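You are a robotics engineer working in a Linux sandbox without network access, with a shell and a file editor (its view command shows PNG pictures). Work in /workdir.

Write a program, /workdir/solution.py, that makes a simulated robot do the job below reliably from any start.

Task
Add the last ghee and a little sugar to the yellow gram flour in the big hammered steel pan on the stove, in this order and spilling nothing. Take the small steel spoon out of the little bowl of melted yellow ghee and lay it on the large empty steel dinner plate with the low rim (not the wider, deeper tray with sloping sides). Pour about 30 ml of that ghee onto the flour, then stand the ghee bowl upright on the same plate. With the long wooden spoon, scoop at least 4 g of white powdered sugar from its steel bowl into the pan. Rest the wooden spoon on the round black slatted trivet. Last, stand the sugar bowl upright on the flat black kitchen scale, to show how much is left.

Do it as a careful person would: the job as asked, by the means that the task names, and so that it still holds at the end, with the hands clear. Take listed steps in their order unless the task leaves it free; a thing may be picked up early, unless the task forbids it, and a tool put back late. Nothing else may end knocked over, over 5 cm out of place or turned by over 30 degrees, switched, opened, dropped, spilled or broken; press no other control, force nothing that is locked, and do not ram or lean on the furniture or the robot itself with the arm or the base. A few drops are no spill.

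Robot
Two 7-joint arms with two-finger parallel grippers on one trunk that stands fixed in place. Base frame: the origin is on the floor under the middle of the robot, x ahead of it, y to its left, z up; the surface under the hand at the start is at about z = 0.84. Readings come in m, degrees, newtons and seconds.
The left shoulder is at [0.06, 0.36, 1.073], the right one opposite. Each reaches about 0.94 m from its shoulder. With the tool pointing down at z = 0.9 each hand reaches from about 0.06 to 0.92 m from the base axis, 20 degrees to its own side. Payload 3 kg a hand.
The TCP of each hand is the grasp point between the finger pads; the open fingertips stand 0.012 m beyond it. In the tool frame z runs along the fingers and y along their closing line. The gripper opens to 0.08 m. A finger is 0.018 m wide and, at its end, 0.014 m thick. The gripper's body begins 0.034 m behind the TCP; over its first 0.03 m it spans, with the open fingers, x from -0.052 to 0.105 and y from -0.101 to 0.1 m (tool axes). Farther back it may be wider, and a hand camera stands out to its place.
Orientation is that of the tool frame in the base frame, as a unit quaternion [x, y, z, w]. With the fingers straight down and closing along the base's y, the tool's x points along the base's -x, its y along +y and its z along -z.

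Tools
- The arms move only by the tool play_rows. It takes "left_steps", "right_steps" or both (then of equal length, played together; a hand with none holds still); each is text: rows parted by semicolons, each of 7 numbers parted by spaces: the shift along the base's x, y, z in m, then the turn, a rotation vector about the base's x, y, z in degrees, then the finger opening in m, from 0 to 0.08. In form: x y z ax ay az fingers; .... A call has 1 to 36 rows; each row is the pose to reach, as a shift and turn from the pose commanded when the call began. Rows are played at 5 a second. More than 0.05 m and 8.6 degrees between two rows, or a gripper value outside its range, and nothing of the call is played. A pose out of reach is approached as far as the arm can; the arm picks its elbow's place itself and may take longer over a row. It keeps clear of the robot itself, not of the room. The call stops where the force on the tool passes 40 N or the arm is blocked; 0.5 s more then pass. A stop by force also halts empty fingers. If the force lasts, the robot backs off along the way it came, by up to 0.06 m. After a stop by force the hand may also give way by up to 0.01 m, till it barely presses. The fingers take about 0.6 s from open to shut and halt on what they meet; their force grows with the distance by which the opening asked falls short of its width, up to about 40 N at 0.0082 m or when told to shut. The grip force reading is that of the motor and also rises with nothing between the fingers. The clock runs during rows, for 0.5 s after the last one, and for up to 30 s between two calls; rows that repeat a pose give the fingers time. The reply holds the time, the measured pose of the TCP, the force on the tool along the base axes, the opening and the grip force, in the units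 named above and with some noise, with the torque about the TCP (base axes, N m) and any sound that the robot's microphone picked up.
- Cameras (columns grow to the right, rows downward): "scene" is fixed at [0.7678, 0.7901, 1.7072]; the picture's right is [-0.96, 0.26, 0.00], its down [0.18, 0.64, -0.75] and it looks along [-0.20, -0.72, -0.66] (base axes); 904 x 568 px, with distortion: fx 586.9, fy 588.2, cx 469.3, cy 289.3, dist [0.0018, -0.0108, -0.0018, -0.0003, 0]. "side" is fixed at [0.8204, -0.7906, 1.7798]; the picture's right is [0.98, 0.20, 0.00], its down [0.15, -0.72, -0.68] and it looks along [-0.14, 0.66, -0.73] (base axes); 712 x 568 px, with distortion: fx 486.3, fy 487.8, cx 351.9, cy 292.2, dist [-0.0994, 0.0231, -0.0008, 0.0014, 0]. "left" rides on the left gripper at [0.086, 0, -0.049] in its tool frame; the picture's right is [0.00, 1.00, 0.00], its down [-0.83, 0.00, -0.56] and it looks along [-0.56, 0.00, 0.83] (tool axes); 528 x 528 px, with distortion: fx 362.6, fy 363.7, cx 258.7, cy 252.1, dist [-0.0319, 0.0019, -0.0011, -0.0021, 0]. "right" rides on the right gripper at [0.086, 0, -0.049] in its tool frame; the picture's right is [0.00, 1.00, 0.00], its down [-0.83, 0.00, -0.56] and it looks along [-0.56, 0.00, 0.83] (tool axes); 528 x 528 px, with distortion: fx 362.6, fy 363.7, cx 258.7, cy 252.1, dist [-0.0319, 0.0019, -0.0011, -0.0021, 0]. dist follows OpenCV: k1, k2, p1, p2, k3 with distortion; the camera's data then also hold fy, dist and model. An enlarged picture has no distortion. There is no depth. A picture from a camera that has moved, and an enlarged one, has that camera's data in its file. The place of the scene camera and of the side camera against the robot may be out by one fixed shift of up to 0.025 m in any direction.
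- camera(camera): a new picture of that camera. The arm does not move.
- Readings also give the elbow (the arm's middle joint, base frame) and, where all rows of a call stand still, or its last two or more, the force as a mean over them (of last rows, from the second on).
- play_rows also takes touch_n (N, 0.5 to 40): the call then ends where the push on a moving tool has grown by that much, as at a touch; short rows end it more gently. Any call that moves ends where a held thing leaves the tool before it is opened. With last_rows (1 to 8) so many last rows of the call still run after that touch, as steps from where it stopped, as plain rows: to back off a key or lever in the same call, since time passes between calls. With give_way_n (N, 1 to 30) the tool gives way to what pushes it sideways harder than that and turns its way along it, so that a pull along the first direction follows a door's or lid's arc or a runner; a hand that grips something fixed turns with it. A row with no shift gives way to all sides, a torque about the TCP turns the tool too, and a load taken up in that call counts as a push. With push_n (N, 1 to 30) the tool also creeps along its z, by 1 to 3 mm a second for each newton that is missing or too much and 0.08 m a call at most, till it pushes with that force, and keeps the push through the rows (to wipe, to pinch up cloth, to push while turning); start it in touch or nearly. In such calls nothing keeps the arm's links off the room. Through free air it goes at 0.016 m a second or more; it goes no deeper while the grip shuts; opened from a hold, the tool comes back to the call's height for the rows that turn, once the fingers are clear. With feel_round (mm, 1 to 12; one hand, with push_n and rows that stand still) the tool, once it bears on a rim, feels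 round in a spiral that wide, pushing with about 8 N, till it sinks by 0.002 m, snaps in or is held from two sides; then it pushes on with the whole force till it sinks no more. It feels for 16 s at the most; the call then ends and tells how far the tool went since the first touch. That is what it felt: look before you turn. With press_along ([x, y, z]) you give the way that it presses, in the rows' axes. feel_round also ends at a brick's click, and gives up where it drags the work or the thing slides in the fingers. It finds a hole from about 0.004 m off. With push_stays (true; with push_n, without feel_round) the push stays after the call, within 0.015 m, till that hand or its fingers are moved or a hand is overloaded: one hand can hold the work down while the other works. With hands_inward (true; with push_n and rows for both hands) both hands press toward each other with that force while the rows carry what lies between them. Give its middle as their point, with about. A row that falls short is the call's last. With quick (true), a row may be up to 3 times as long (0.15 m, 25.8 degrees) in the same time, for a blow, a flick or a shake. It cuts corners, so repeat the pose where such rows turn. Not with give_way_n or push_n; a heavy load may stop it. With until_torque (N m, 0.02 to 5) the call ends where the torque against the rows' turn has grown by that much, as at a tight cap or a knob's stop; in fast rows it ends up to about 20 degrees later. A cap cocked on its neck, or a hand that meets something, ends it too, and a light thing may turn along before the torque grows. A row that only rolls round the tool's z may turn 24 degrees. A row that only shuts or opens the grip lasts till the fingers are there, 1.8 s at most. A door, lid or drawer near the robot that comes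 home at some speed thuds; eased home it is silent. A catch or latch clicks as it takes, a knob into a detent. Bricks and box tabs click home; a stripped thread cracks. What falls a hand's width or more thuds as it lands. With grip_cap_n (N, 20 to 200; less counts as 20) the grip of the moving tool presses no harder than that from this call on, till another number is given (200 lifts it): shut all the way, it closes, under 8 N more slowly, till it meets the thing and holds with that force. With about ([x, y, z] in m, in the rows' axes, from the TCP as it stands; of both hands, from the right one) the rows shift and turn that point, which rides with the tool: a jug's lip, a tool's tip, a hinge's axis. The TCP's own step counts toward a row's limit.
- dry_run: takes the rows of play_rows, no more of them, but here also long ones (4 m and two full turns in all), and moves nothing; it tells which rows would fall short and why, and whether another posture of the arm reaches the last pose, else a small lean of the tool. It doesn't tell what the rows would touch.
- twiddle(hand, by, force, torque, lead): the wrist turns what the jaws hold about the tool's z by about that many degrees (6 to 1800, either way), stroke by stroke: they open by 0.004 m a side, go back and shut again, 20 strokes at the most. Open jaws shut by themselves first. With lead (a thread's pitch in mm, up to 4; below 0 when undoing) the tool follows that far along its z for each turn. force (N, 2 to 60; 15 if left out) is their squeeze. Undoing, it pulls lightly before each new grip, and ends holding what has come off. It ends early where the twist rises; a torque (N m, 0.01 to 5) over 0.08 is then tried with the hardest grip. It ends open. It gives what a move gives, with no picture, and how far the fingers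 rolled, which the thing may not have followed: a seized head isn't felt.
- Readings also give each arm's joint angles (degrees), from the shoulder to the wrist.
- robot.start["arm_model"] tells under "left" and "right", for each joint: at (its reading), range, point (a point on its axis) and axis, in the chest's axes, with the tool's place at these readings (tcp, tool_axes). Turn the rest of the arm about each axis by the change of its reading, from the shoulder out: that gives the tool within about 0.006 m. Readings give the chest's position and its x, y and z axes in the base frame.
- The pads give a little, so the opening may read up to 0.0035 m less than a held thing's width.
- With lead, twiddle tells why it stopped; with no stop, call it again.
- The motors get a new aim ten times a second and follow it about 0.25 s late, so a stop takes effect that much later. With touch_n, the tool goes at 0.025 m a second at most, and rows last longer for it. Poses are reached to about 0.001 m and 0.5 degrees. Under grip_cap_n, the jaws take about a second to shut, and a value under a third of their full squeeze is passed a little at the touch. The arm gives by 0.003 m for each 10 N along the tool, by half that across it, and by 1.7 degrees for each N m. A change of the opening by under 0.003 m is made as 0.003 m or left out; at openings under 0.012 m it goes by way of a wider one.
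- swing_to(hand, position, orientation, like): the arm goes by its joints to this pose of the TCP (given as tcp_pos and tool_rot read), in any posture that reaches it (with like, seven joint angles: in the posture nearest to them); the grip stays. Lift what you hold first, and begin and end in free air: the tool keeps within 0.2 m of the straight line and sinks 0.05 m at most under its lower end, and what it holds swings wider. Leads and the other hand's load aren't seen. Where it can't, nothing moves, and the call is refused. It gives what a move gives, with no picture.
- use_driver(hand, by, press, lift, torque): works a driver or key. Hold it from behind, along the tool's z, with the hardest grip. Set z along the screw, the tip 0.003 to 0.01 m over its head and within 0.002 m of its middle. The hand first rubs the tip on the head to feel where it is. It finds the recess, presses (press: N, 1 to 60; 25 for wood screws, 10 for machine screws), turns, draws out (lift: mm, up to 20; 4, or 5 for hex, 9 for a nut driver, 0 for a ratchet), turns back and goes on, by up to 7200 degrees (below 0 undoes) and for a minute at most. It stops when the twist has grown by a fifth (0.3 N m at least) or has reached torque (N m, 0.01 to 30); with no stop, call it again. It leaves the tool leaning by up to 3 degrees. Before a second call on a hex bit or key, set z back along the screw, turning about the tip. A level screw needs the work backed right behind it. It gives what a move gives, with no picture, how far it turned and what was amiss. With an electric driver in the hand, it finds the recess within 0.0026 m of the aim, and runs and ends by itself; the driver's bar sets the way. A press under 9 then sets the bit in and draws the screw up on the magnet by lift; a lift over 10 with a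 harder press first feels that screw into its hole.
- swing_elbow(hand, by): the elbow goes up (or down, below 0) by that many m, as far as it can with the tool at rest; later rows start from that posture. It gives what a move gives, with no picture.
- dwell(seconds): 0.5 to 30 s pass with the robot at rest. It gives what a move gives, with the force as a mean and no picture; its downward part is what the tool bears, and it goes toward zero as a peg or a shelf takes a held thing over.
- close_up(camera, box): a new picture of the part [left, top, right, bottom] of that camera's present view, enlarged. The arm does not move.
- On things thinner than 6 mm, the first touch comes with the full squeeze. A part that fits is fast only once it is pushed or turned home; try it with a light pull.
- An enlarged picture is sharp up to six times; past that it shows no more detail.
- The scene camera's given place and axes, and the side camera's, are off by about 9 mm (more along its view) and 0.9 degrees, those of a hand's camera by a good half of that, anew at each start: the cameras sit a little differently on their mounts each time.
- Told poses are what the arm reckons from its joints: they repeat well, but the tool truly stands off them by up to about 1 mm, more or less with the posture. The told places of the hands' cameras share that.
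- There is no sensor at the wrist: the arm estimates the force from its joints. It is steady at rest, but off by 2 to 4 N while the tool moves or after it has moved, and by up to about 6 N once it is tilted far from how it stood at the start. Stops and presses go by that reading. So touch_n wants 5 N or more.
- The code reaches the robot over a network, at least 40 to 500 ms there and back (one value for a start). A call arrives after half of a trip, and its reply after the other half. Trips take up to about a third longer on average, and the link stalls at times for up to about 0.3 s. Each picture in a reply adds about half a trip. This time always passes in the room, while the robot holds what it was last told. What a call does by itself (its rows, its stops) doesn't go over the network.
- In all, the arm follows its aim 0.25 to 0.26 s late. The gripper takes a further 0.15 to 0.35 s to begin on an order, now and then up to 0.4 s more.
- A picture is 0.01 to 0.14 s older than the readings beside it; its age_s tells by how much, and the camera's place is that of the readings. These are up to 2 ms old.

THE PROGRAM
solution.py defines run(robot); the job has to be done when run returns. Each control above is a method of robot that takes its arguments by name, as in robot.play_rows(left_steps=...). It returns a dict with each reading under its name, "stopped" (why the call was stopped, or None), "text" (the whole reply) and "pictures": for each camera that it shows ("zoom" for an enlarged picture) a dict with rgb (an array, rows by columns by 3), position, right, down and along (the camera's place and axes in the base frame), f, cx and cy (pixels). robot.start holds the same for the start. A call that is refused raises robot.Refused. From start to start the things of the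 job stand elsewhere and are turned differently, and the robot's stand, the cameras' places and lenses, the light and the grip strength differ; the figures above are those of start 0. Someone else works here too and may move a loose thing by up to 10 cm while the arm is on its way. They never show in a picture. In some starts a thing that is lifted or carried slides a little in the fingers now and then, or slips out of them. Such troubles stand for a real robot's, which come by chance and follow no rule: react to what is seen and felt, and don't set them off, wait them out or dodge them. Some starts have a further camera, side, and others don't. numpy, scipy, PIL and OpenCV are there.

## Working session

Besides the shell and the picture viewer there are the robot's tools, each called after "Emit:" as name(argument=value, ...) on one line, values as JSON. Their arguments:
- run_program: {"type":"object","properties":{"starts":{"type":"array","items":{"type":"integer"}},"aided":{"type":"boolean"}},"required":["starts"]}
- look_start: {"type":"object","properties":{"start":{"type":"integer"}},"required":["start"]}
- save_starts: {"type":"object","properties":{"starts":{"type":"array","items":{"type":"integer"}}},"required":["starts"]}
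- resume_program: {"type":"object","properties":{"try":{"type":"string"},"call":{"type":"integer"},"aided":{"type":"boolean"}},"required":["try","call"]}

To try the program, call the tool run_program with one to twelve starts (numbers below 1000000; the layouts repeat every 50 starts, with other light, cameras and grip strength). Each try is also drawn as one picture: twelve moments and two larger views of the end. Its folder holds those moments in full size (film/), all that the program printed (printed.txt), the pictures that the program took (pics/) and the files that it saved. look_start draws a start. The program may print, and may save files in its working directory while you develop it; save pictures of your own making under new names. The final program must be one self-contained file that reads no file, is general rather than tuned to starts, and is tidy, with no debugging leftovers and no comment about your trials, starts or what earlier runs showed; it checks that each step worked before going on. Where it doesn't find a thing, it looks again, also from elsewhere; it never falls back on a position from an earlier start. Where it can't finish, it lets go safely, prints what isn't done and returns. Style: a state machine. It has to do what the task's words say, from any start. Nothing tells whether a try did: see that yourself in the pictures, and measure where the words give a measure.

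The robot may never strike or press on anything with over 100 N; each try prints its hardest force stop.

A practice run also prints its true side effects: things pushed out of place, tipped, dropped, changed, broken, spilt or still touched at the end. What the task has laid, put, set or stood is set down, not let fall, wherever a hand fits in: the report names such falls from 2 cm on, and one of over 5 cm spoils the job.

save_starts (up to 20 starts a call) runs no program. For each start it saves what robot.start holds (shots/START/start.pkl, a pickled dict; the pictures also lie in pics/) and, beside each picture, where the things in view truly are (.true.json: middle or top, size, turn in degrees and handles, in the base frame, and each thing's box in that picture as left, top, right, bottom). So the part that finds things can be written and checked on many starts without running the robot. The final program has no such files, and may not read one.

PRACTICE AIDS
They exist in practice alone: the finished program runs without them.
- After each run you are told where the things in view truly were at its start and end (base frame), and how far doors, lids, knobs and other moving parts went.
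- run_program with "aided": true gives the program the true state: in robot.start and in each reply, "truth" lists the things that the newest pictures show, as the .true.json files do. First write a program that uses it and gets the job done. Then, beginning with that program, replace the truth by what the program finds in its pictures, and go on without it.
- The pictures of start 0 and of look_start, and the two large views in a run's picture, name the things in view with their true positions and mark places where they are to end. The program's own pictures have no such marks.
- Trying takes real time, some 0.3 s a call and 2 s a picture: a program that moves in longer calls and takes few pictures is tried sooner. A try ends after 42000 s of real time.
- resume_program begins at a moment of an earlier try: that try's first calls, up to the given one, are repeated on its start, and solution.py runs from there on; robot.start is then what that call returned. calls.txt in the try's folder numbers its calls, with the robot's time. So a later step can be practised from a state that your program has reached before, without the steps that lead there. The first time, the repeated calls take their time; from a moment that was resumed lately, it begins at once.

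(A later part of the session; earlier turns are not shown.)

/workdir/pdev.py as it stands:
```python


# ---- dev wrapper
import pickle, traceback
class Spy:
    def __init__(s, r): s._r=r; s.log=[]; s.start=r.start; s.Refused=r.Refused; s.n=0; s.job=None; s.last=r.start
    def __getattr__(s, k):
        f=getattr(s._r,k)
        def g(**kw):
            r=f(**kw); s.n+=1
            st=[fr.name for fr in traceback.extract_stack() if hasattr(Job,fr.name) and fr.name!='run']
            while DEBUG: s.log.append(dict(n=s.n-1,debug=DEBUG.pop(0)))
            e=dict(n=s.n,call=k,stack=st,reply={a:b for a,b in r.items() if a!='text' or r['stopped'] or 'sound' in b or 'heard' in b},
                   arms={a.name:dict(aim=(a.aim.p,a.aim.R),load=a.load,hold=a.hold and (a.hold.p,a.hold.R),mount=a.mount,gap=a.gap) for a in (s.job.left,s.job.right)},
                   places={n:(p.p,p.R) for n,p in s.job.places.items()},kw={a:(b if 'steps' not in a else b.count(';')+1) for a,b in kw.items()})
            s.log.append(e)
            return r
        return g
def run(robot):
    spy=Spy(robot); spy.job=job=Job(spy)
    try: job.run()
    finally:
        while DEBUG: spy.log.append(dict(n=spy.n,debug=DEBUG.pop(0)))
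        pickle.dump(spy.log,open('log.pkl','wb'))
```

View /workdir/tmp/m.jpg

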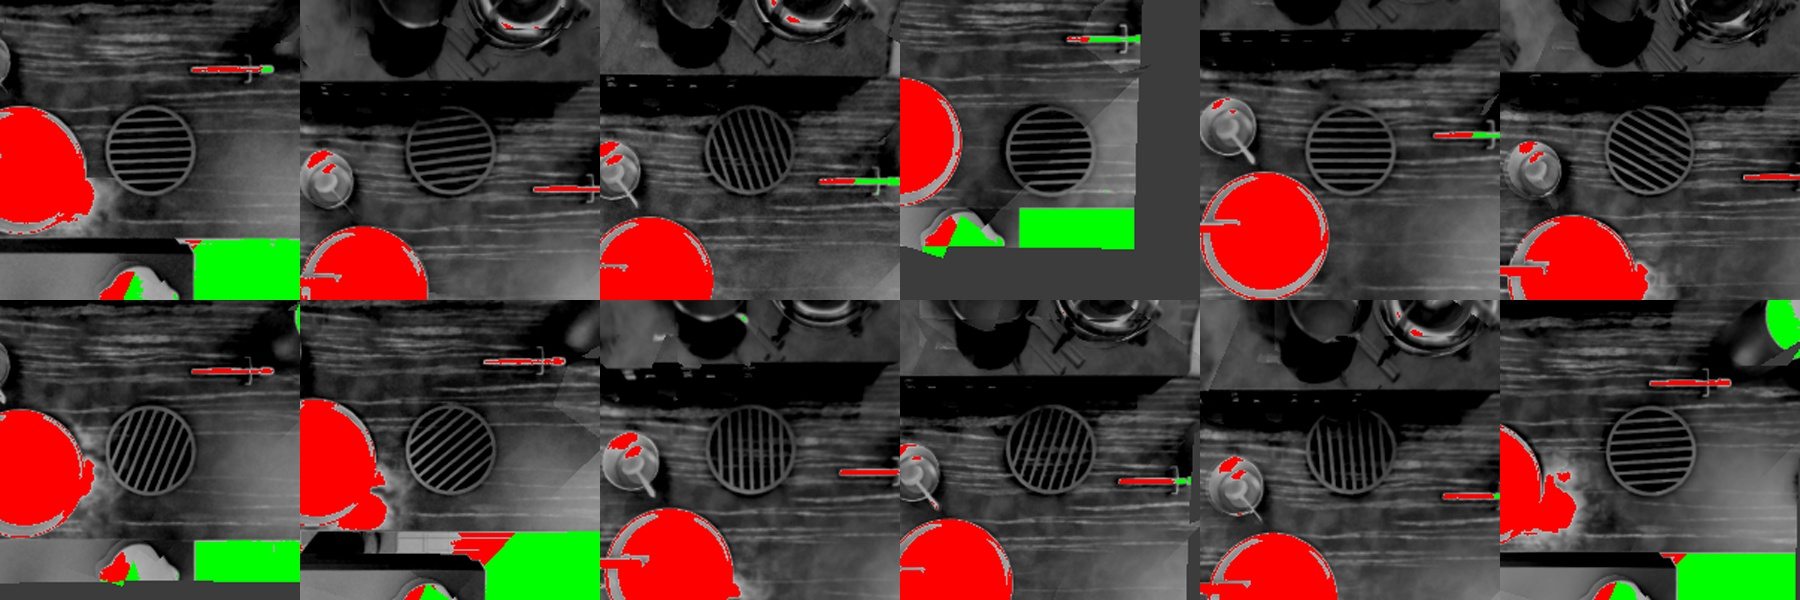

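```bash
cd /workdir && wc -l p1.py p2.py p3.py p4.py pdev.py dev.py sim.py && cat p1.py
```

```text
  202 p1.py
  327 p2.py
  162 p3.py
  470 p4.py
   24 pdev.py
   23 dev.py
   40 sim.py
 1248 total
"""Adds ghee and sugar to the gram flour in the pan, with two arms and their hand cameras.

The job is a state machine (class Job). Every thing is found in the hand cameras' pictures by
its outline, looked at again just before it is handled, and checked after it has been set down.
"""
from collections import Counter
from functools import cache
from itertools import combinations, product

import cv2
import numpy as np
from scipy.optimize import least_squares, minimize
from scipy.spatial import cKDTree
from scipy.spatial.transform import Rotation

# ------------------------------------------------------------------------------------ geometry

COUNTER = 0.84
X, Y, Z = np.eye(3)
DOWN = np.diag([-1.0, 1.0, -1.0])  # tool axes with the fingers down and the camera toward the robot
CAMERA_AT = np.array([0.086, 0.0, -0.049])  # hand camera, in the tool frame
CAMERA_TILT = 34.1


def vec(*values):
    return np.array(values, float)


def norm(v):
    return np.linalg.norm(v, axis=-1)


def unit(v):
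    return v / norm(v)


def turn(axis, degrees):
    return Rotation.from_rotvec(unit(axis) * np.radians(degrees)).as_matrix()


def heading(degrees):
    return vec(np.cos(np.radians(degrees)), np.sin(np.radians(degrees)), 0)


def bearing(v):
    return np.degrees(np.arctan2(v[1], v[0]))


def wrap(degrees):
    return (degrees + 180) % 360 - 180


def at_height(point, z):
    return vec(point[0], point[1], z)


def attitude(yaw, pitch=0.0, roll=0.0):
    """Axes whose x heads along yaw and dips by pitch, rolled about that x."""
    return turn(Z, yaw) @ turn(Y, pitch) @ turn(X, roll)


class Pose:
    """A position p with axes R. a @ b is b, given in a's frame; a(points) places points."""

    def __init__(self, p, R=np.eye(3)):
        self.p, self.R = np.array(p, float), R

    def __matmul__(self, other):
        return Pose(self.p + self.R @ other.p, self.R @ other.R)

    def __call__(self, points):
        return np.asarray(points) @ self.R.T + self.p

    def inverse(self):
        return Pose(-self.R.T @ self.p, self.R.T)

    def shifted(self, by):
        return Pose(self.p + by, self.R)

    def raised_to(self, z):
        return Pose(at_height(self.p, z), self.R)

    def turn_to(self, other):
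        return Rotation.from_matrix(other.R @ self.R.T).as_rotvec(degrees=True)

    def toward(self, other, share):
        spin = Rotation.from_rotvec(share * self.turn_to(other), degrees=True).as_matrix()
        return Pose(self.p + share * (other.p - self.p), spin @ self.R)

    @property
    def yaw(self):
        return bearing(self.R[:, 0])

    @property
    def pitch(self):
        return -np.degrees(np.arcsin(self.R[2, 0]))

    @property
    def tilt(self):
        return np.degrees(np.arccos(np.clip(self.R[2, 2], -1, 1)))


# ------------------------------------------------------------------------------ the things' shapes

class Outline:
    """Evenly spaced points, with their tangents, along some polylines in a thing's own frame."""

    def __init__(self, *lines, spacing=0.002):
        points, tangents = [], []
        for line in lines:
            line = np.asarray(line, float)
            line = np.pad(line, ((0, 0), (0, 3 - line.shape[1])))
            run = np.r_[0, np.cumsum(norm(np.diff(line, axis=0)))]
            marks = np.linspace(0, run[-1], int(run[-1] / spacing) + 2)
            even = np.column_stack([np.interp(marks, run, c) for c in line.T])
            points.append((even[1:] + even[:-1]) / 2)
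            tangents.append(np.diff(even, axis=0))
        self.points, self.tangents = np.vstack(points), np.vstack(tangents)
        self.tangents /= norm(self.tangents)[:, None]


def oval(a, b=None, x=0.0, half_arc=180):
    angles = np.radians(np.linspace(-half_arc, half_arc, 121))
    return np.column_stack([x + a * np.cos(angles), (b or a) * np.sin(angles)])


def box(x0, x1, y0, y1):
    return [(x0, y0), (x1, y0), (x1, y1), (x0, y1), (x0, y0)]


def both_sides(edge):
    return [[(x, side * y) for x, y in edge] for side in (1, -1)]


class Shape:
    """A thing's outline and how far its body reaches below that.

    yaws are the turns that look different. rests are the ways it may lie: the height of its
    origin above the floor and its pitch, the first for lying flat.
    """

    def __init__(self, outline, depth, yaws=(0,), rests=None):
        self.outline, self.depth, self.yaws = outline, depth, yaws
        self.rests = rests or [(depth, 0)]
        self.body = np.vstack([outline.points[::3], outline.points[::3] - depth * Z])


SLATS = [[(-np.sqrt(0.079 ** 2 - y * y), y), (np.sqrt(0.079 ** 2 - y * y), y)]
         for k in range(-3, 4) for y in (0.0205 * k - 0.004, 0.0205 * k + 0.004)]
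WOODEN_HANDLE = both_sides([(-0.168, 0), (-0.166, 0.007), (-0.159, 0.0115), (0.067, 0.0085)])
SMALL_HANDLE = both_sides([(-0.071, 0), (-0.0685, 0.0042), (-0.0615, 0.007), (0.002, 0.003),
                           (0.0155, 0.0049)])
WOODEN_HEAD, WOODEN_TIP = 0.117 * X, 0.167 * X

# A spoon's x runs from its handle to its head, and the scale's away from its display.
SHAPES = {
    "plate": Shape(Outline(oval(0.1215)), 0.027),
    "ghee bowl": Shape(Outline(oval(0.0526)), 0.048),
    "sugar bowl": Shape(Outline(oval(0.069)), 0.062),
    "pan": Shape(Outline(oval(0.139)), 0.201),
    "trivet": Shape(Outline(*[oval(0.09), oval(0.081)] * 2, *SLATS), 0.018, range(0, 180, 6)),
    "scale": Shape(Outline(box(-0.11, 0.11, -0.085, 0.085), *[box(-0.1, -0.074, -0.031, 0.031)] * 4,
                           [(0.089, -0.021), (0.089, 0.021)]), 0.018, range(0, 360, 5)),
    "wooden spoon": Shape(Outline(*WOODEN_HANDLE, oval(0.05, 0.0315, WOODEN_HEAD[0], 160)),
                          0.007, range(0, 360, 3), [(0.007, -1.3), (0.0225, 6)]),
    "small spoon": Shape(Outline(*SMALL_HANDLE, oval(0.0278, 0.0233, 0.043, 165), spacing=0.001),
                         0.009, range(0, 360, 4), [(0.008, -1), (0.0394, 29)]),
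}

# The stove, from the middle of the pan on it: its front edge, its knobs, and the other pots.
STOVE = Outline([(-0.157, 0.2, 0.92), (-0.157, -0.75, 0.92)],
                [(-0.197, -0.145, 0.91), (-0.197, -0.41, 0.91)],
                [(-0.11, -0.15, 1.07), (-0.11, -0.75, 1.07)], spacing=0.008).points

# Inside of the ghee bowl: depth under the rim, radius there, and millilitres up to there.
GHEE_DEPTH, GHEE_RADIUS, GHEE_VOLUME = np.array([
    (0.0200, 0.0469, 154), (0.0300, 0.0446, 86), (0.0354, 0.0429, 53.5), (0.0380, 0.0410, 40.5),
    (0.0402, 0.0387, 30.5), (0.0427, 0.0343, 17.5), (0.0445, 0.0317, 8.5), (0.0463, 0.030, 0)]).T
# What the ghee bowl keeps (ml) after a few seconds at a tilt (degrees).
KEPT_VOLUME, KEPT_AT_TILT = np.array([(1, 80), (8.5, 66), (15.5, 60), (22, 56), (30, 52), (46, 45),
                                      (60, 40), (95, 29)]).T


def block(xs, ys, zs):
    """Points that fill a box."""
    ticks = [np.linspace(*ends, int(abs(ends[1] - ends[0]) / 0.015) + 2) for ends in (xs, ys, zs)]
    return np.stack(np.meshgrid(*ticks), -1).reshape(-1, 3)


@cache
def hand_parts(opening):
    """Convex parts of a hand in the tool frame: four for the fingers, then those of its body."""
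    fingers = []
    for side in (1, -1):
        pad, root = (side * (opening / 2 + vec(*ys)) for ys in ((0, 0.019), (0.011, 0.034)))
        fingers += [block((-0.01, 0.01), pad, (-0.01, 0.012)),
                    np.vstack([block((-0.012, 0.012), pad, (-0.009, -0.01)),
                               block((-0.014, 0.014), root, (-0.032, -0.036))])]
    return fingers + [block((-0.02, 0.02), (-0.1, 0.1), (-0.036, -0.05)),
                      block((-0.051, -0.026), (-0.04, 0.04), (-0.054, -0.068)),
                      block((0.075, 0.103), (-0.022, 0.022), (-0.058, -0.072)),
                      block((-0.06, 0.06), (-0.06, 0.06), (-0.13, -0.131))]
```

```bash
cd /workdir && cat p2.py
```

```text
# -------------------------------------------------------------------------------------- vision

class View:
    """One picture with its camera. mount is the correction of the camera's seat on the hand."""

    def __init__(self, picture, mount):
        self.rgb = np.asarray(picture["rgb"], np.float32)
        self.grey = np.log(self.rgb.mean(axis=2) + 20)
        u, _, vt = np.linalg.svd(np.column_stack([picture[k] for k in ("right", "down", "along")]))
        self.told = Pose(picture["position"], u @ vt)
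        self.K = np.array([[picture["f"], 0, picture["cx"]],
                           [0, picture.get("fy", picture["f"]), picture["cy"]], [0, 0, 1.0]])
        self.dist = np.array(picture.get("dist", np.zeros(5)), float)
        self.free = np.zeros_like(self.grey)
        self.free[2:-2, 2:-2] = 1
        self.seat(mount)

    def seat(self, mount):
        self.pose = self.told @ Pose(mount[:3], Rotation.from_rotvec(mount[3:]).as_matrix())

    def hide(self, parts):
        """Leaves out what these convex sets of points cover."""
        for points in parts:
            cv2.fillConvexPoly(self.free, cv2.convexHull(self.pixels(points).astype(np.int32)), 0)
        return self

    def pixels(self, points):
        q = (np.asarray(points) - self.pose.p) @ self.pose.R
        depth = np.maximum(q[..., 2], 1e-3)
        x, y = np.clip(q[..., 0] / depth, -3, 3), np.clip(q[..., 1] / depth, -3, 3)
        r = np.minimum(x * x + y * y, 2.0)
        k1, k2, p1, p2, k3 = self.dist
        gain = 1 + r * (k1 + r * (k2 + r * k3))
        u = x * gain + 2 * p1 * x * y + p2 * (r + 2 * x * x)
        v = y * gain + p1 * (r + 2 * y * y) + 2 * p2 * x * y
        return np.stack([u * self.K[0, 0] + self.K[0, 2], v * self.K[1, 1] + self.K[1, 2]], -1)

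    def rays(self, pixels):
        flat = cv2.undistortPoints(np.asarray(pixels, float).reshape(-1, 1, 2), self.K, self.dist)
        return np.column_stack([flat.reshape(-1, 2), np.ones(len(flat))]) @ self.pose.R.T

    def on_plane(self, pixels, z):
        rays = self.rays(pixels)
        return self.pose.p + rays * ((z - self.pose.p[2]) / rays[:, 2])[:, None]

    def sample(self, points, *layers):
        """The values of the given picture layers at these points of the room."""
        where = self.pixels(points).astype(np.float32)
        grid = where if where.ndim == 3 else where[None]
        values = [cv2.remap(layer, grid, None, cv2.INTER_LINEAR) for layer in layers]
        return values if where.ndim == 3 else [v[0] for v in values]

    def colours(self, points):
        rgb, free = self.sample(points, self.rgb, self.free)
        return rgb[free > 0.99]


def plan_grid(centre, half, z, step):
    """A level square of points; rows run along x and columns along y."""
    ticks = np.arange(-round(half / step), round(half / step) + 1) * step
    x, y = np.meshgrid(centre[0] + ticks, centre[1] + ticks, indexing="ij")
    return np.stack([x, y, np.full_like(x, z)], -1)


def blur(image, sigma):
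    return cv2.GaussianBlur(image, (0, 0), sigma)


def edge_field(grey, sigma, faint=0.012):
    """Edge directions as cosine and sine of the doubled angle; every clear edge weighs the same."""
    smooth = blur(grey, 0.8)
    across = cv2.Sobel(smooth, cv2.CV_32F, 1, 0) / 8
    down = cv2.Sobel(smooth, cv2.CV_32F, 0, 1) / 8
    power = blur(across ** 2 + down ** 2, 2.5 * sigma) + faint ** 2
    return blur(across ** 2 - down ** 2, sigma) / power, blur(2 * across * down, sigma) / power


def counter_matches(first, second, step=0.0013, patch=13, search=15):
    """Pairs of pixels that show the same patch of the counter, and how sharply each is located."""
    middle = [v.on_plane([v.K[:2, 2]], COUNTER)[0] for v in (first, second)]
    grid = plan_grid(np.mean(middle, axis=0), 0.36, COUNTER, step)
    plans, clear = [], []
    for view in (first, second):
        grey, free = view.sample(grid, view.grey, view.free)
        plans.append(blur(grey, 1.0) - blur(grey, 6))
        clear.append(cv2.erode((free > 0.99).astype(np.uint8), np.ones((2 * patch + 17,) * 2)))
    reach, found = patch + search, []
    for i in range(reach, len(grid) - reach, 17):
        for j in range(reach, len(grid) - reach, 17):
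            if not (clear[0][i, j] and clear[1][i, j]):
                continue
            fit = cv2.matchTemplate(plans[1][i - reach:i + reach + 1, j - reach:j + reach + 1],
                                    plans[0][i - patch:i + patch + 1, j - patch:j + patch + 1],
                                    cv2.TM_CCOEFF_NORMED)
            a, b = np.unravel_index(fit.argmax(), fit.shape)
            if fit[a, b] < 0.6 or not (0 < a < 2 * search and 0 < b < 2 * search):
                continue
            m = fit[a - 1:a + 2, b - 1:b + 2].astype(float)
            twist = (m[2, 0] + m[0, 2] - m[0, 0] - m[2, 2]) / 4
            curve = np.array([[2 * m[1, 1] - m[0, 1] - m[2, 1], twist],
                              [twist, 2 * m[1, 1] - m[1, 0] - m[1, 2]]])
            if np.linalg.eigvalsh(curve)[0] < 0.004:
                continue
            peak = np.linalg.solve(curve, [(m[2, 1] - m[0, 1]) / 2, (m[1, 2] - m[1, 0]) / 2])
            moved = grid[i, j] + step * vec(a - search + peak[0], b - search + peak[1], 0)
            found.append((first.pixels(grid[i, j]), second.pixels(moved),
                          np.linalg.cholesky(curve / np.trace(curve)).T))
    return [np.array(part) for part in zip(*found)]


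def calibrate(views):
    """The seat of a hand camera under which all its pictures agree about the counter's grain."""
    likely = vec(0.003, 0.003, 0.005, 0.007, 0.007, 0.007)
    pairs = [(a, b, *counter_matches(a, b)) for a, b in combinations(views, 2)]
    pairs = [pair for pair in pairs if len(pair) > 2]

    def misfit(mount, tolerance):
        for view in views:
            view.seat(mount)
        parts = [mount / likely]
        for a, b, in_a, in_b, weight in pairs:
            gap = (a.on_plane(in_a, COUNTER) - b.on_plane(in_b, COUNTER))[:, :2]
            gap = np.einsum("nij,nj->ni", weight, gap) / tolerance
            parts.append((gap / (1 + norm(gap)[:, None] ** 2) ** 0.5).ravel())
        return np.concatenate(parts)

    mount = np.zeros(6)
    for tolerance in (0.006, 0.003, 0.0015, 0.0008):
        mount = least_squares(misfit, mount, x_scale=likely, args=(tolerance,), max_nfev=25).x
    for view in views:
        view.seat(mount)
    return mount


def search(views, shape, centre, half, z, pitch, step=0.002, count=6):
    """The poses near centre, at height z, where the outline fits best: (fit, pose) for each."""
    middle, eye = at_height(centre, z), views[0].pose.p

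    def shadow(points):
        """Where points of a pitched outline at the middle appear on the level plane."""
        sight = middle + points - eye
        return eye + sight * ((z - eye[2]) / sight[:, 2:]) - middle

    reach = int(1.3 * norm(shape.outline.points).max() / step) + 2
    grid = plan_grid(centre, half + reach * step, z, step)
    total = np.zeros((3, *grid.shape[:2]), np.float32)
    for view in views[:1] if abs(pitch) > 10 else views:
        grey, free = view.sample(grid, view.grey, view.free)
        free = cv2.erode((free > 0.99).astype(np.float32), np.ones((5, 5)))
        total += np.array([*edge_field(grey, 1.0), np.ones_like(grey)]) * free
    cos, sin = total[:2] / np.maximum(total[2], 1)
    best, best_yaw = -1, 0
    for yaw in shape.yaws:
        axes = attitude(yaw, pitch).T
        cells = np.round(shadow(shape.outline.points @ axes) / step).astype(int) + reach
        cells = cells.clip(0, 2 * reach)
        tx, ty, _ = (shape.outline.tangents @ axes).T
        fit = 0
        for field, weight in ((cos, tx * tx - ty * ty), (sin, -2 * tx * ty)):
            kernel = np.zeros((2 * reach + 1,) * 2, np.float32)
            np.add.at(kernel, (cells[:, 0], cells[:, 1]), weight / len(cells))
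            fit = fit + cv2.filter2D(field, -1, kernel)[reach:-reach, reach:-reach]
        best, best_yaw = np.maximum(best, fit), np.where(fit > best, yaw, best_yaw)
    peaks = np.argwhere(best == cv2.dilate(best, np.ones((15, 15))))
    peaks = sorted(peaks, key=lambda c: -best[c[0], c[1]])[:count]
    return [(best[i, j], Pose(grid[i + reach, j + reach], attitude(best_yaw[i, j], pitch)))
            for i, j in peaks]


def outline_fit(views, fields, outline, poses):
    """How well an outline lies on the pictures' edges at each pose; about 1 for a perfect fit."""
    points = np.array([pose(outline.points) for pose in poses])
    ahead = np.array([pose(outline.points + 0.0005 * outline.tangents) for pose in poses])
    total = seen = 0
    for view, field in zip(views, fields):
        u, v = np.moveaxis(view.pixels(ahead) - view.pixels(points), -1, 0)
        cos, sin, free = view.sample(points, *field, view.free)
        total += (free * (cos * (v * v - u * u) - sin * 2 * u * v) / (u * u + v * v + 1e-9)).sum(1)
        seen += free.sum(1)
    return total / np.maximum(seen, 0.5 * len(outline.points) * len(views))


def refine(views, outline, pose_of, steps, likely, sigmas, starts=None):
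    """Adjusts the offsets that pose_of turns into a pose until the outline fits: (fit, pose).

    It begins at the best of starts, or at no offset; likely holds the offsets' usual sizes.
    """
    steps = np.array(steps, float)
    trials = np.zeros((1, len(steps))) if starts is None else np.array(starts, float)
    for sigma in sigmas:
        fields = [edge_field(view.grey, sigma) for view in views]

        def badness(offsets):
            fit = outline_fit(views, fields, outline, [pose_of(one) for one in offsets])
            return 0.05 * norm(offsets / likely) ** 2 - fit

        start = trials[badness(trials).argmin()] / steps
        simplex = start + np.vstack([np.zeros(len(steps)), np.eye(len(steps))])
        trials = steps * minimize(lambda x: badness(x[None] * steps)[0], start, method="Nelder-Mead",
                                  options={"initial_simplex": simplex, "xatol": 0.05,
                                           "fatol": 1e-3, "maxfev": 600}).x[None]
    pose = pose_of(trials[0])
    return outline_fit(views, fields, outline, [pose])[0], pose


def refine_resting(views, name, rough):
    """The exact pose of a thing at rest. Only a spoon's height and pitch are open."""
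    free = 5 if "spoon" in name else 3 if len(SHAPES[name].yaws) > 1 else 2

    def pose_of(offsets):
        x, y, yaw, z, pitch = np.pad(offsets, (0, 5 - free))
        return Pose(rough.p + (x, y, z), attitude(rough.yaw + yaw, rough.pitch + pitch))

    return refine(views, SHAPES[name].outline, pose_of, vec(0.002, 0.002, 1.5, 0.003, 2)[:free],
                  vec(0.03, 0.03, 20, 0.012, 8)[:free], (2.5, 1.2))


def fit_in_hand(view, name, tool, expected):
    """The pose of a held thing, which may have slid or turned between the pads: (fit, pose)."""
    hold = tool.inverse() @ expected

    def pose_of(offsets):
        spin = Rotation.from_rotvec(offsets[3:], degrees=True).as_matrix()
        return tool @ Pose(offsets[:3], spin) @ hold

    slides, bowl = np.linspace(-0.012, 0.012, 13), "bowl" in name
    return refine([view], SHAPES[name].outline, pose_of, (0.001, 0.001, 0.001, 1, 1, 1),
                  vec(0.0005 if bowl else 0.012, 0.001, 0.012, 2, 20, 1.5),
                  (5, 3) if bowl else (3, 1.2),
                  list(product([0] if bowl else slides, [0], slides, [0], range(-24, 25), [0])))


def still_there(view, name, pose):
    """Whether a close view shows the thing where it is thought to be."""
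    shifts = np.linspace(-0.003, 0.003, 5)
    fit, _ = refine([view], SHAPES[name].outline, lambda v: pose.shifted(v), [0.001] * 3,
                    vec(0.003, 0.003, 0.003), (3,), list(product(shifts, shifts, [0])))
    DEBUG.append(("still", name, fit))
    return fit > 0.3


def disc(centre, radius, z):
    points = plan_grid(centre, radius, z, radius / 14).reshape(-1, 3)
    return points[norm(points - at_height(centre, z)) < radius]


def is_yellow(rgb):
    r, g, b = np.moveaxis(rgb, -1, 0)
    return (b < 0.68 * g) & (g > 0.72 * r) & (g > 40)


def is_orange(rgb):
    r, g, b = np.moveaxis(rgb, -1, 0)
    return (r > 1.15 * g) & (r > 1.35 * b) & (r > 55)


def is_white(rgb):
    return (rgb.min(axis=-1) > 0.72 * rgb.max(axis=-1)) & (rgb.mean(axis=-1) > 95)


def is_dark(rgb):
    return rgb.mean(axis=-1) < 110


def share(views, points, test):
    """The share of these points that pass a colour test, in the view where it is largest."""
    colours = [view.colours(points) for view in views]
    return max([test(c).mean() for c in colours if len(c) > 0.4 * len(points)], default=0.0)


def looks_right(name, views, pose):
    """Whether the colours inside a fitted outline are those of the named thing."""
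    p = pose.p
    if name == "ghee bowl":
        return share(views, disc(p, 0.034, p[2] - 0.037), is_yellow) > 0.2
    if name == "sugar bowl":
        return share(views, disc(p, 0.045, p[2] - 0.025), is_white) > 0.5
    if name == "pan":
        return share(views, disc(p, 0.08, p[2] - 0.02), is_yellow) > 0.35
    if name == "plate":
        return share(views, disc(p, 0.095, p[2] - 0.024), lambda rgb: rgb.mean(axis=-1) > 70) > 0.4
    if name == "trivet":
        return share(views, disc(p, 0.08, p[2]), is_dark) > 0.5
    if name == "scale":
        display = pose(plan_grid((-0.087, -0.021), 0.008, 0, 0.002).reshape(-1, 3))
        return share(views, display, lambda rgb: rgb[:, 1] > 90) > 0.5
    handle = pose(np.outer(np.linspace(0.1, 0.9, 40), SHAPES[name].outline.points[0]))
    return (share(views, handle, is_orange) > 0.5) == (name == "wooden spoon")


def find(name, views, centre, half, floors=(COUNTER,)):
    """The pose of a thing that rests near centre on a floor of one of these heights, or None."""
    shape, found = SHAPES[name], []
    for floor, (height, pitch) in product(floors, shape.rests):
        rough = [pose for fit, pose in search(views, shape, centre, half, floor + height, pitch)
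                 if fit > 0.2 and looks_right(name, views, pose)]
        found += [refine_resting(views, name, pose) for pose in rough[:2]]
    fit, pose = max(found, key=lambda pair: pair[0], default=(0, None))
    DEBUG.append((name, *sorted((round(f, 2) for f, _ in found), reverse=True)))
    return pose if fit > 0.4 else None


def ghee_volume(views, bowl):
    """Millilitres in the bowl, from the height up to which its inner wall looks yellow."""
    depth, angle = np.meshgrid(np.arange(0.02, 0.0455, 0.0001), np.radians(np.arange(0, 360, 2)))
    radius = np.interp(depth, GHEE_DEPTH, GHEE_RADIUS)
    wall = np.stack([radius * np.cos(angle), radius * np.sin(angle), -depth], -1)
    heights, votes = [], []
    for view in views:
        sight = bowl.inverse()(view.pose.p) - wall
        through_rim = norm((wall + sight * (depth / sight[..., 2])[..., None])[..., :2]) < 0.049
        rgb, free = view.sample(bowl(wall), view.rgb + 8, view.free)
        seen = through_rim & (free > 0.99)
        heights.append(bowl(wall[seen])[:, 2])
        votes.append(np.where(rgb[seen][:, 2] < 0.58 * rgb[seen][:, 1], 1, -1))
    heights, votes = np.concatenate(heights), np.concatenate(votes)
    order = np.argsort(heights)
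    level = heights[order][np.cumsum(votes[order]).argmax()]
    return np.interp((bowl.p[2] - level) / bowl.R[2, 2], GHEE_DEPTH, GHEE_VOLUME)


def sugar_cover(view, spoon):
    """The share of the wooden spoon's head that is covered with sugar."""
    head = WOODEN_HEAD + disc((0, 0), 1.0, 0) * (0.044, 0.026, 0)
    return share([view], spoon(head), lambda rgb: rgb[:, 2] > 0.8 * rgb[:, 0])
DEBUG=[]
```

```bash
cd /workdir && cat p3.py
```

```text
# -------------------------------------------------------------------------------------- motion

class Setback(Exception):
    """A step didn't work out; it may be tried again."""


class Room:
    """What stands on the counter, as columns of points to keep away from."""

    def __init__(self, places, without=()):
        tops = [pose(SHAPES[name].outline.points[::3]) for name, pose in places.items()
                if name not in without]
        if "pan" in places:
            tops.append(STOVE + at_height(places["pan"].p, 0))
        tops = np.vstack([[(0, 0, COUNTER)], *tops])
        columns = np.vstack([tops - drop * Z for drop in np.arange(0, 0.24, 0.008)])
        self.tree = cKDTree(columns[columns[:, 2] >= COUNTER])

    def clearance(self, points):
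        return min(self.tree.query(points, distance_upper_bound=0.04)[0].min(), 0.04)


def crowding(clearance):
    """A cost that reaches 1 at a clearance of a centimetre."""
    return (max(0.0, 0.03 - clearance) / 0.02) ** 4


def camera_pose(target, distance, yaw, lean):
    """The tool pose whose camera looks at target, heading along yaw, this far from straight down."""
    axes = attitude(yaw, CAMERA_TILT - lean) @ DOWN
    return Pose(target - distance * attitude(yaw, -lean) @ -Z - axes @ CAMERA_AT, axes)


class Arm:
    """One arm: the pose it was last sent to (aim), its camera, and the thing it holds (load)."""

    BRISK, STEADY, GENTLE = (0.045, 7.5), (0.022, 5.0), (0.012, 3.0)  # m and degrees a row

    def __init__(self, robot, name):
        self.robot, self.name, self.side = robot, name, 1 if name == "left" else -1
        self.shoulder = robot.start["chest position"] + vec(0.06, 0.36 * self.side, 0)
        self.reply = robot.start
        self.aim, self.opening = self.pose, 0.08
        self.mount = np.zeros(6)
        self.load = None
        self.hold = None  # the load's pose in the tool frame

    @property
    def pose(self):
        return Pose(self.reply[f"{self.name}_tcp_pos"],
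                    Rotation.from_quat(self.reply[f"{self.name}_tool_rot"]).as_matrix())

    @property
    def gap(self):
        return self.reply[f"{self.name}_finger_gap"]

    def tool_for(self, load_pose):
        return load_pose @ self.hold.inverse()

    def hand(self, tool, opening=None):
        """The convex parts of the hand at this pose."""
        opening = round(self.gap if opening is None else opening, 3)
        return [tool(part) for part in hand_parts(opening)]

    def load_body(self, tool):
        return [(tool @ self.hold)(SHAPES[self.load].body)] if self.load else []

    def solid(self, tool, opening=None):
        return np.vstack(self.hand(tool, opening) + self.load_body(tool))

    def roll(self, tool):
        """The yaw of the tool when the wrist is in the middle of its range, and the turn from it."""
        *_, z, w = Rotation.from_matrix(tool.R @ DOWN).as_quat()
        middle = bearing(tool.p - self.shoulder) - 45 * self.side
        return middle, wrap(2 * np.degrees(np.arctan2(z, w)) - middle)

    def strain(self, tool):
        """A cost that passes 1 where the arm is stretched, folded or twisted near its limit."""
        along = tool.R[:, 2]
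        flange = tool.p - 0.21 * along - self.shoulder
        reach = norm(flange - 0.088 * unit(flange - (flange @ along) * along))
        excess = vec((reach - 0.66) / 0.04, (0.34 - reach) / 0.08, (abs(self.roll(tool)[1]) - 105) / 40)
        return (np.maximum(excess, 0) ** 4).sum()

    def between(self, start, end, shares):
        """Poses on the way from start to end, turning the way that the wrist allows."""
        twist = sum(self.roll(end)) - sum(self.roll(start))
        untwisted = Pose(end.p, turn(Z, -twist) @ end.R)
        poses = [start.toward(untwisted, share) for share in shares]
        return [Pose(pose.p, turn(Z, twist * share) @ pose.R) for pose, share in zip(poses, shares)]

    def rows_needed(self, start, end, pace):
        poses = self.between(start, end, np.linspace(0, 1, 5))
        angle = sum(norm(a.turn_to(b)) for a, b in zip(poses, poses[1:]))
        return max(norm(end.p - start.p) / pace[0], angle / pace[1])

    def play(self, poses, **options):
        """Plays up to 36 tool poses, five a second, and tells whether the last one was reached."""
        rows = "; ".join(" ".join(f"{value:.5f}" for value in
                                  (*(pose.p - self.aim.p), *self.aim.turn_to(pose), self.opening))
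                         for pose in poses)
        self.reply = self.robot.play_rows(**{f"{self.name}_steps": rows}, **options)
        reached = (not self.reply["stopped"] and norm(self.pose.p - poses[-1].p) < 0.003
                   and norm(self.pose.turn_to(poses[-1])) < 1.5)
        self.aim = poses[-1] if reached else self.pose
        self.check_load()
        return reached

    def check_load(self):
        if self.load and self.gap < 0.0012:
            lost, self.load = self.load, None
            raise Setback(f"the {lost} slipped out of the fingers")

    def follow(self, poses):
        """Goes along these poses, and makes up once for an end that is a little off."""
        for part in np.array_split(poses, -(-len(poses) // 36)):
            if self.play(part):
                continue
            near = self.rows_needed(self.aim, part[-1], self.STEADY) < 1
            if self.reply["stopped"] or not near or not self.play([part[-1]] * 2):
                raise Setback(f"the {self.name} arm was held up: {self.reply['stopped']}")

    def move(self, goal, pace=None):
        """Goes straight to goal, starting and stopping softly."""
        pace = pace or (self.STEADY if self.load else self.BRISK)
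        rows = np.pi / 2 * self.rows_needed(self.aim, goal, pace)
        if rows > 0.03:
            legs = int(rows / 35) + 1
            shares = (1 - np.cos(np.linspace(0, np.pi, int(rows / legs) + 2)[1:])) / 2
            for end in self.between(self.aim, goal, np.arange(1, legs + 1) / legs):
                self.follow(self.between(self.aim, end, shares))

    def sweep(self, stations, pace):
        """Goes through these poses without stopping."""
        poses = []
        for start, end in zip([self.aim, *stations], stations):
            rows = int(self.rows_needed(start, end, pace)) + 1
            poses += self.between(start, end, np.arange(1, rows + 1) / rows)
        self.follow(poses)

    def feel(self, goal):
        """Creeps toward goal until something is touched; returns the distance that is left."""
        rows = min(int(self.rows_needed(self.aim, goal, (0.004, 2))) + 1, 36)
        self.play(self.between(self.aim, goal, np.arange(1, rows + 1) / rows), touch_n=6)
        return norm(goal.p - self.aim.p)

    def set_fingers(self, opening):
        self.opening = opening
        self.play([self.aim] * 3)

    def wait(self, seconds):
        self.reply = self.robot.dwell(seconds=seconds)
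        self.check_load()

    def picture(self):
        return View(self.robot.camera(camera=self.name)["pictures"][self.name], self.mount)

    def look(self):
        """A picture without what the fingers and their load cover."""
        return self.picture().hide(self.hand(self.aim)[:4] + self.load_body(self.aim))
```

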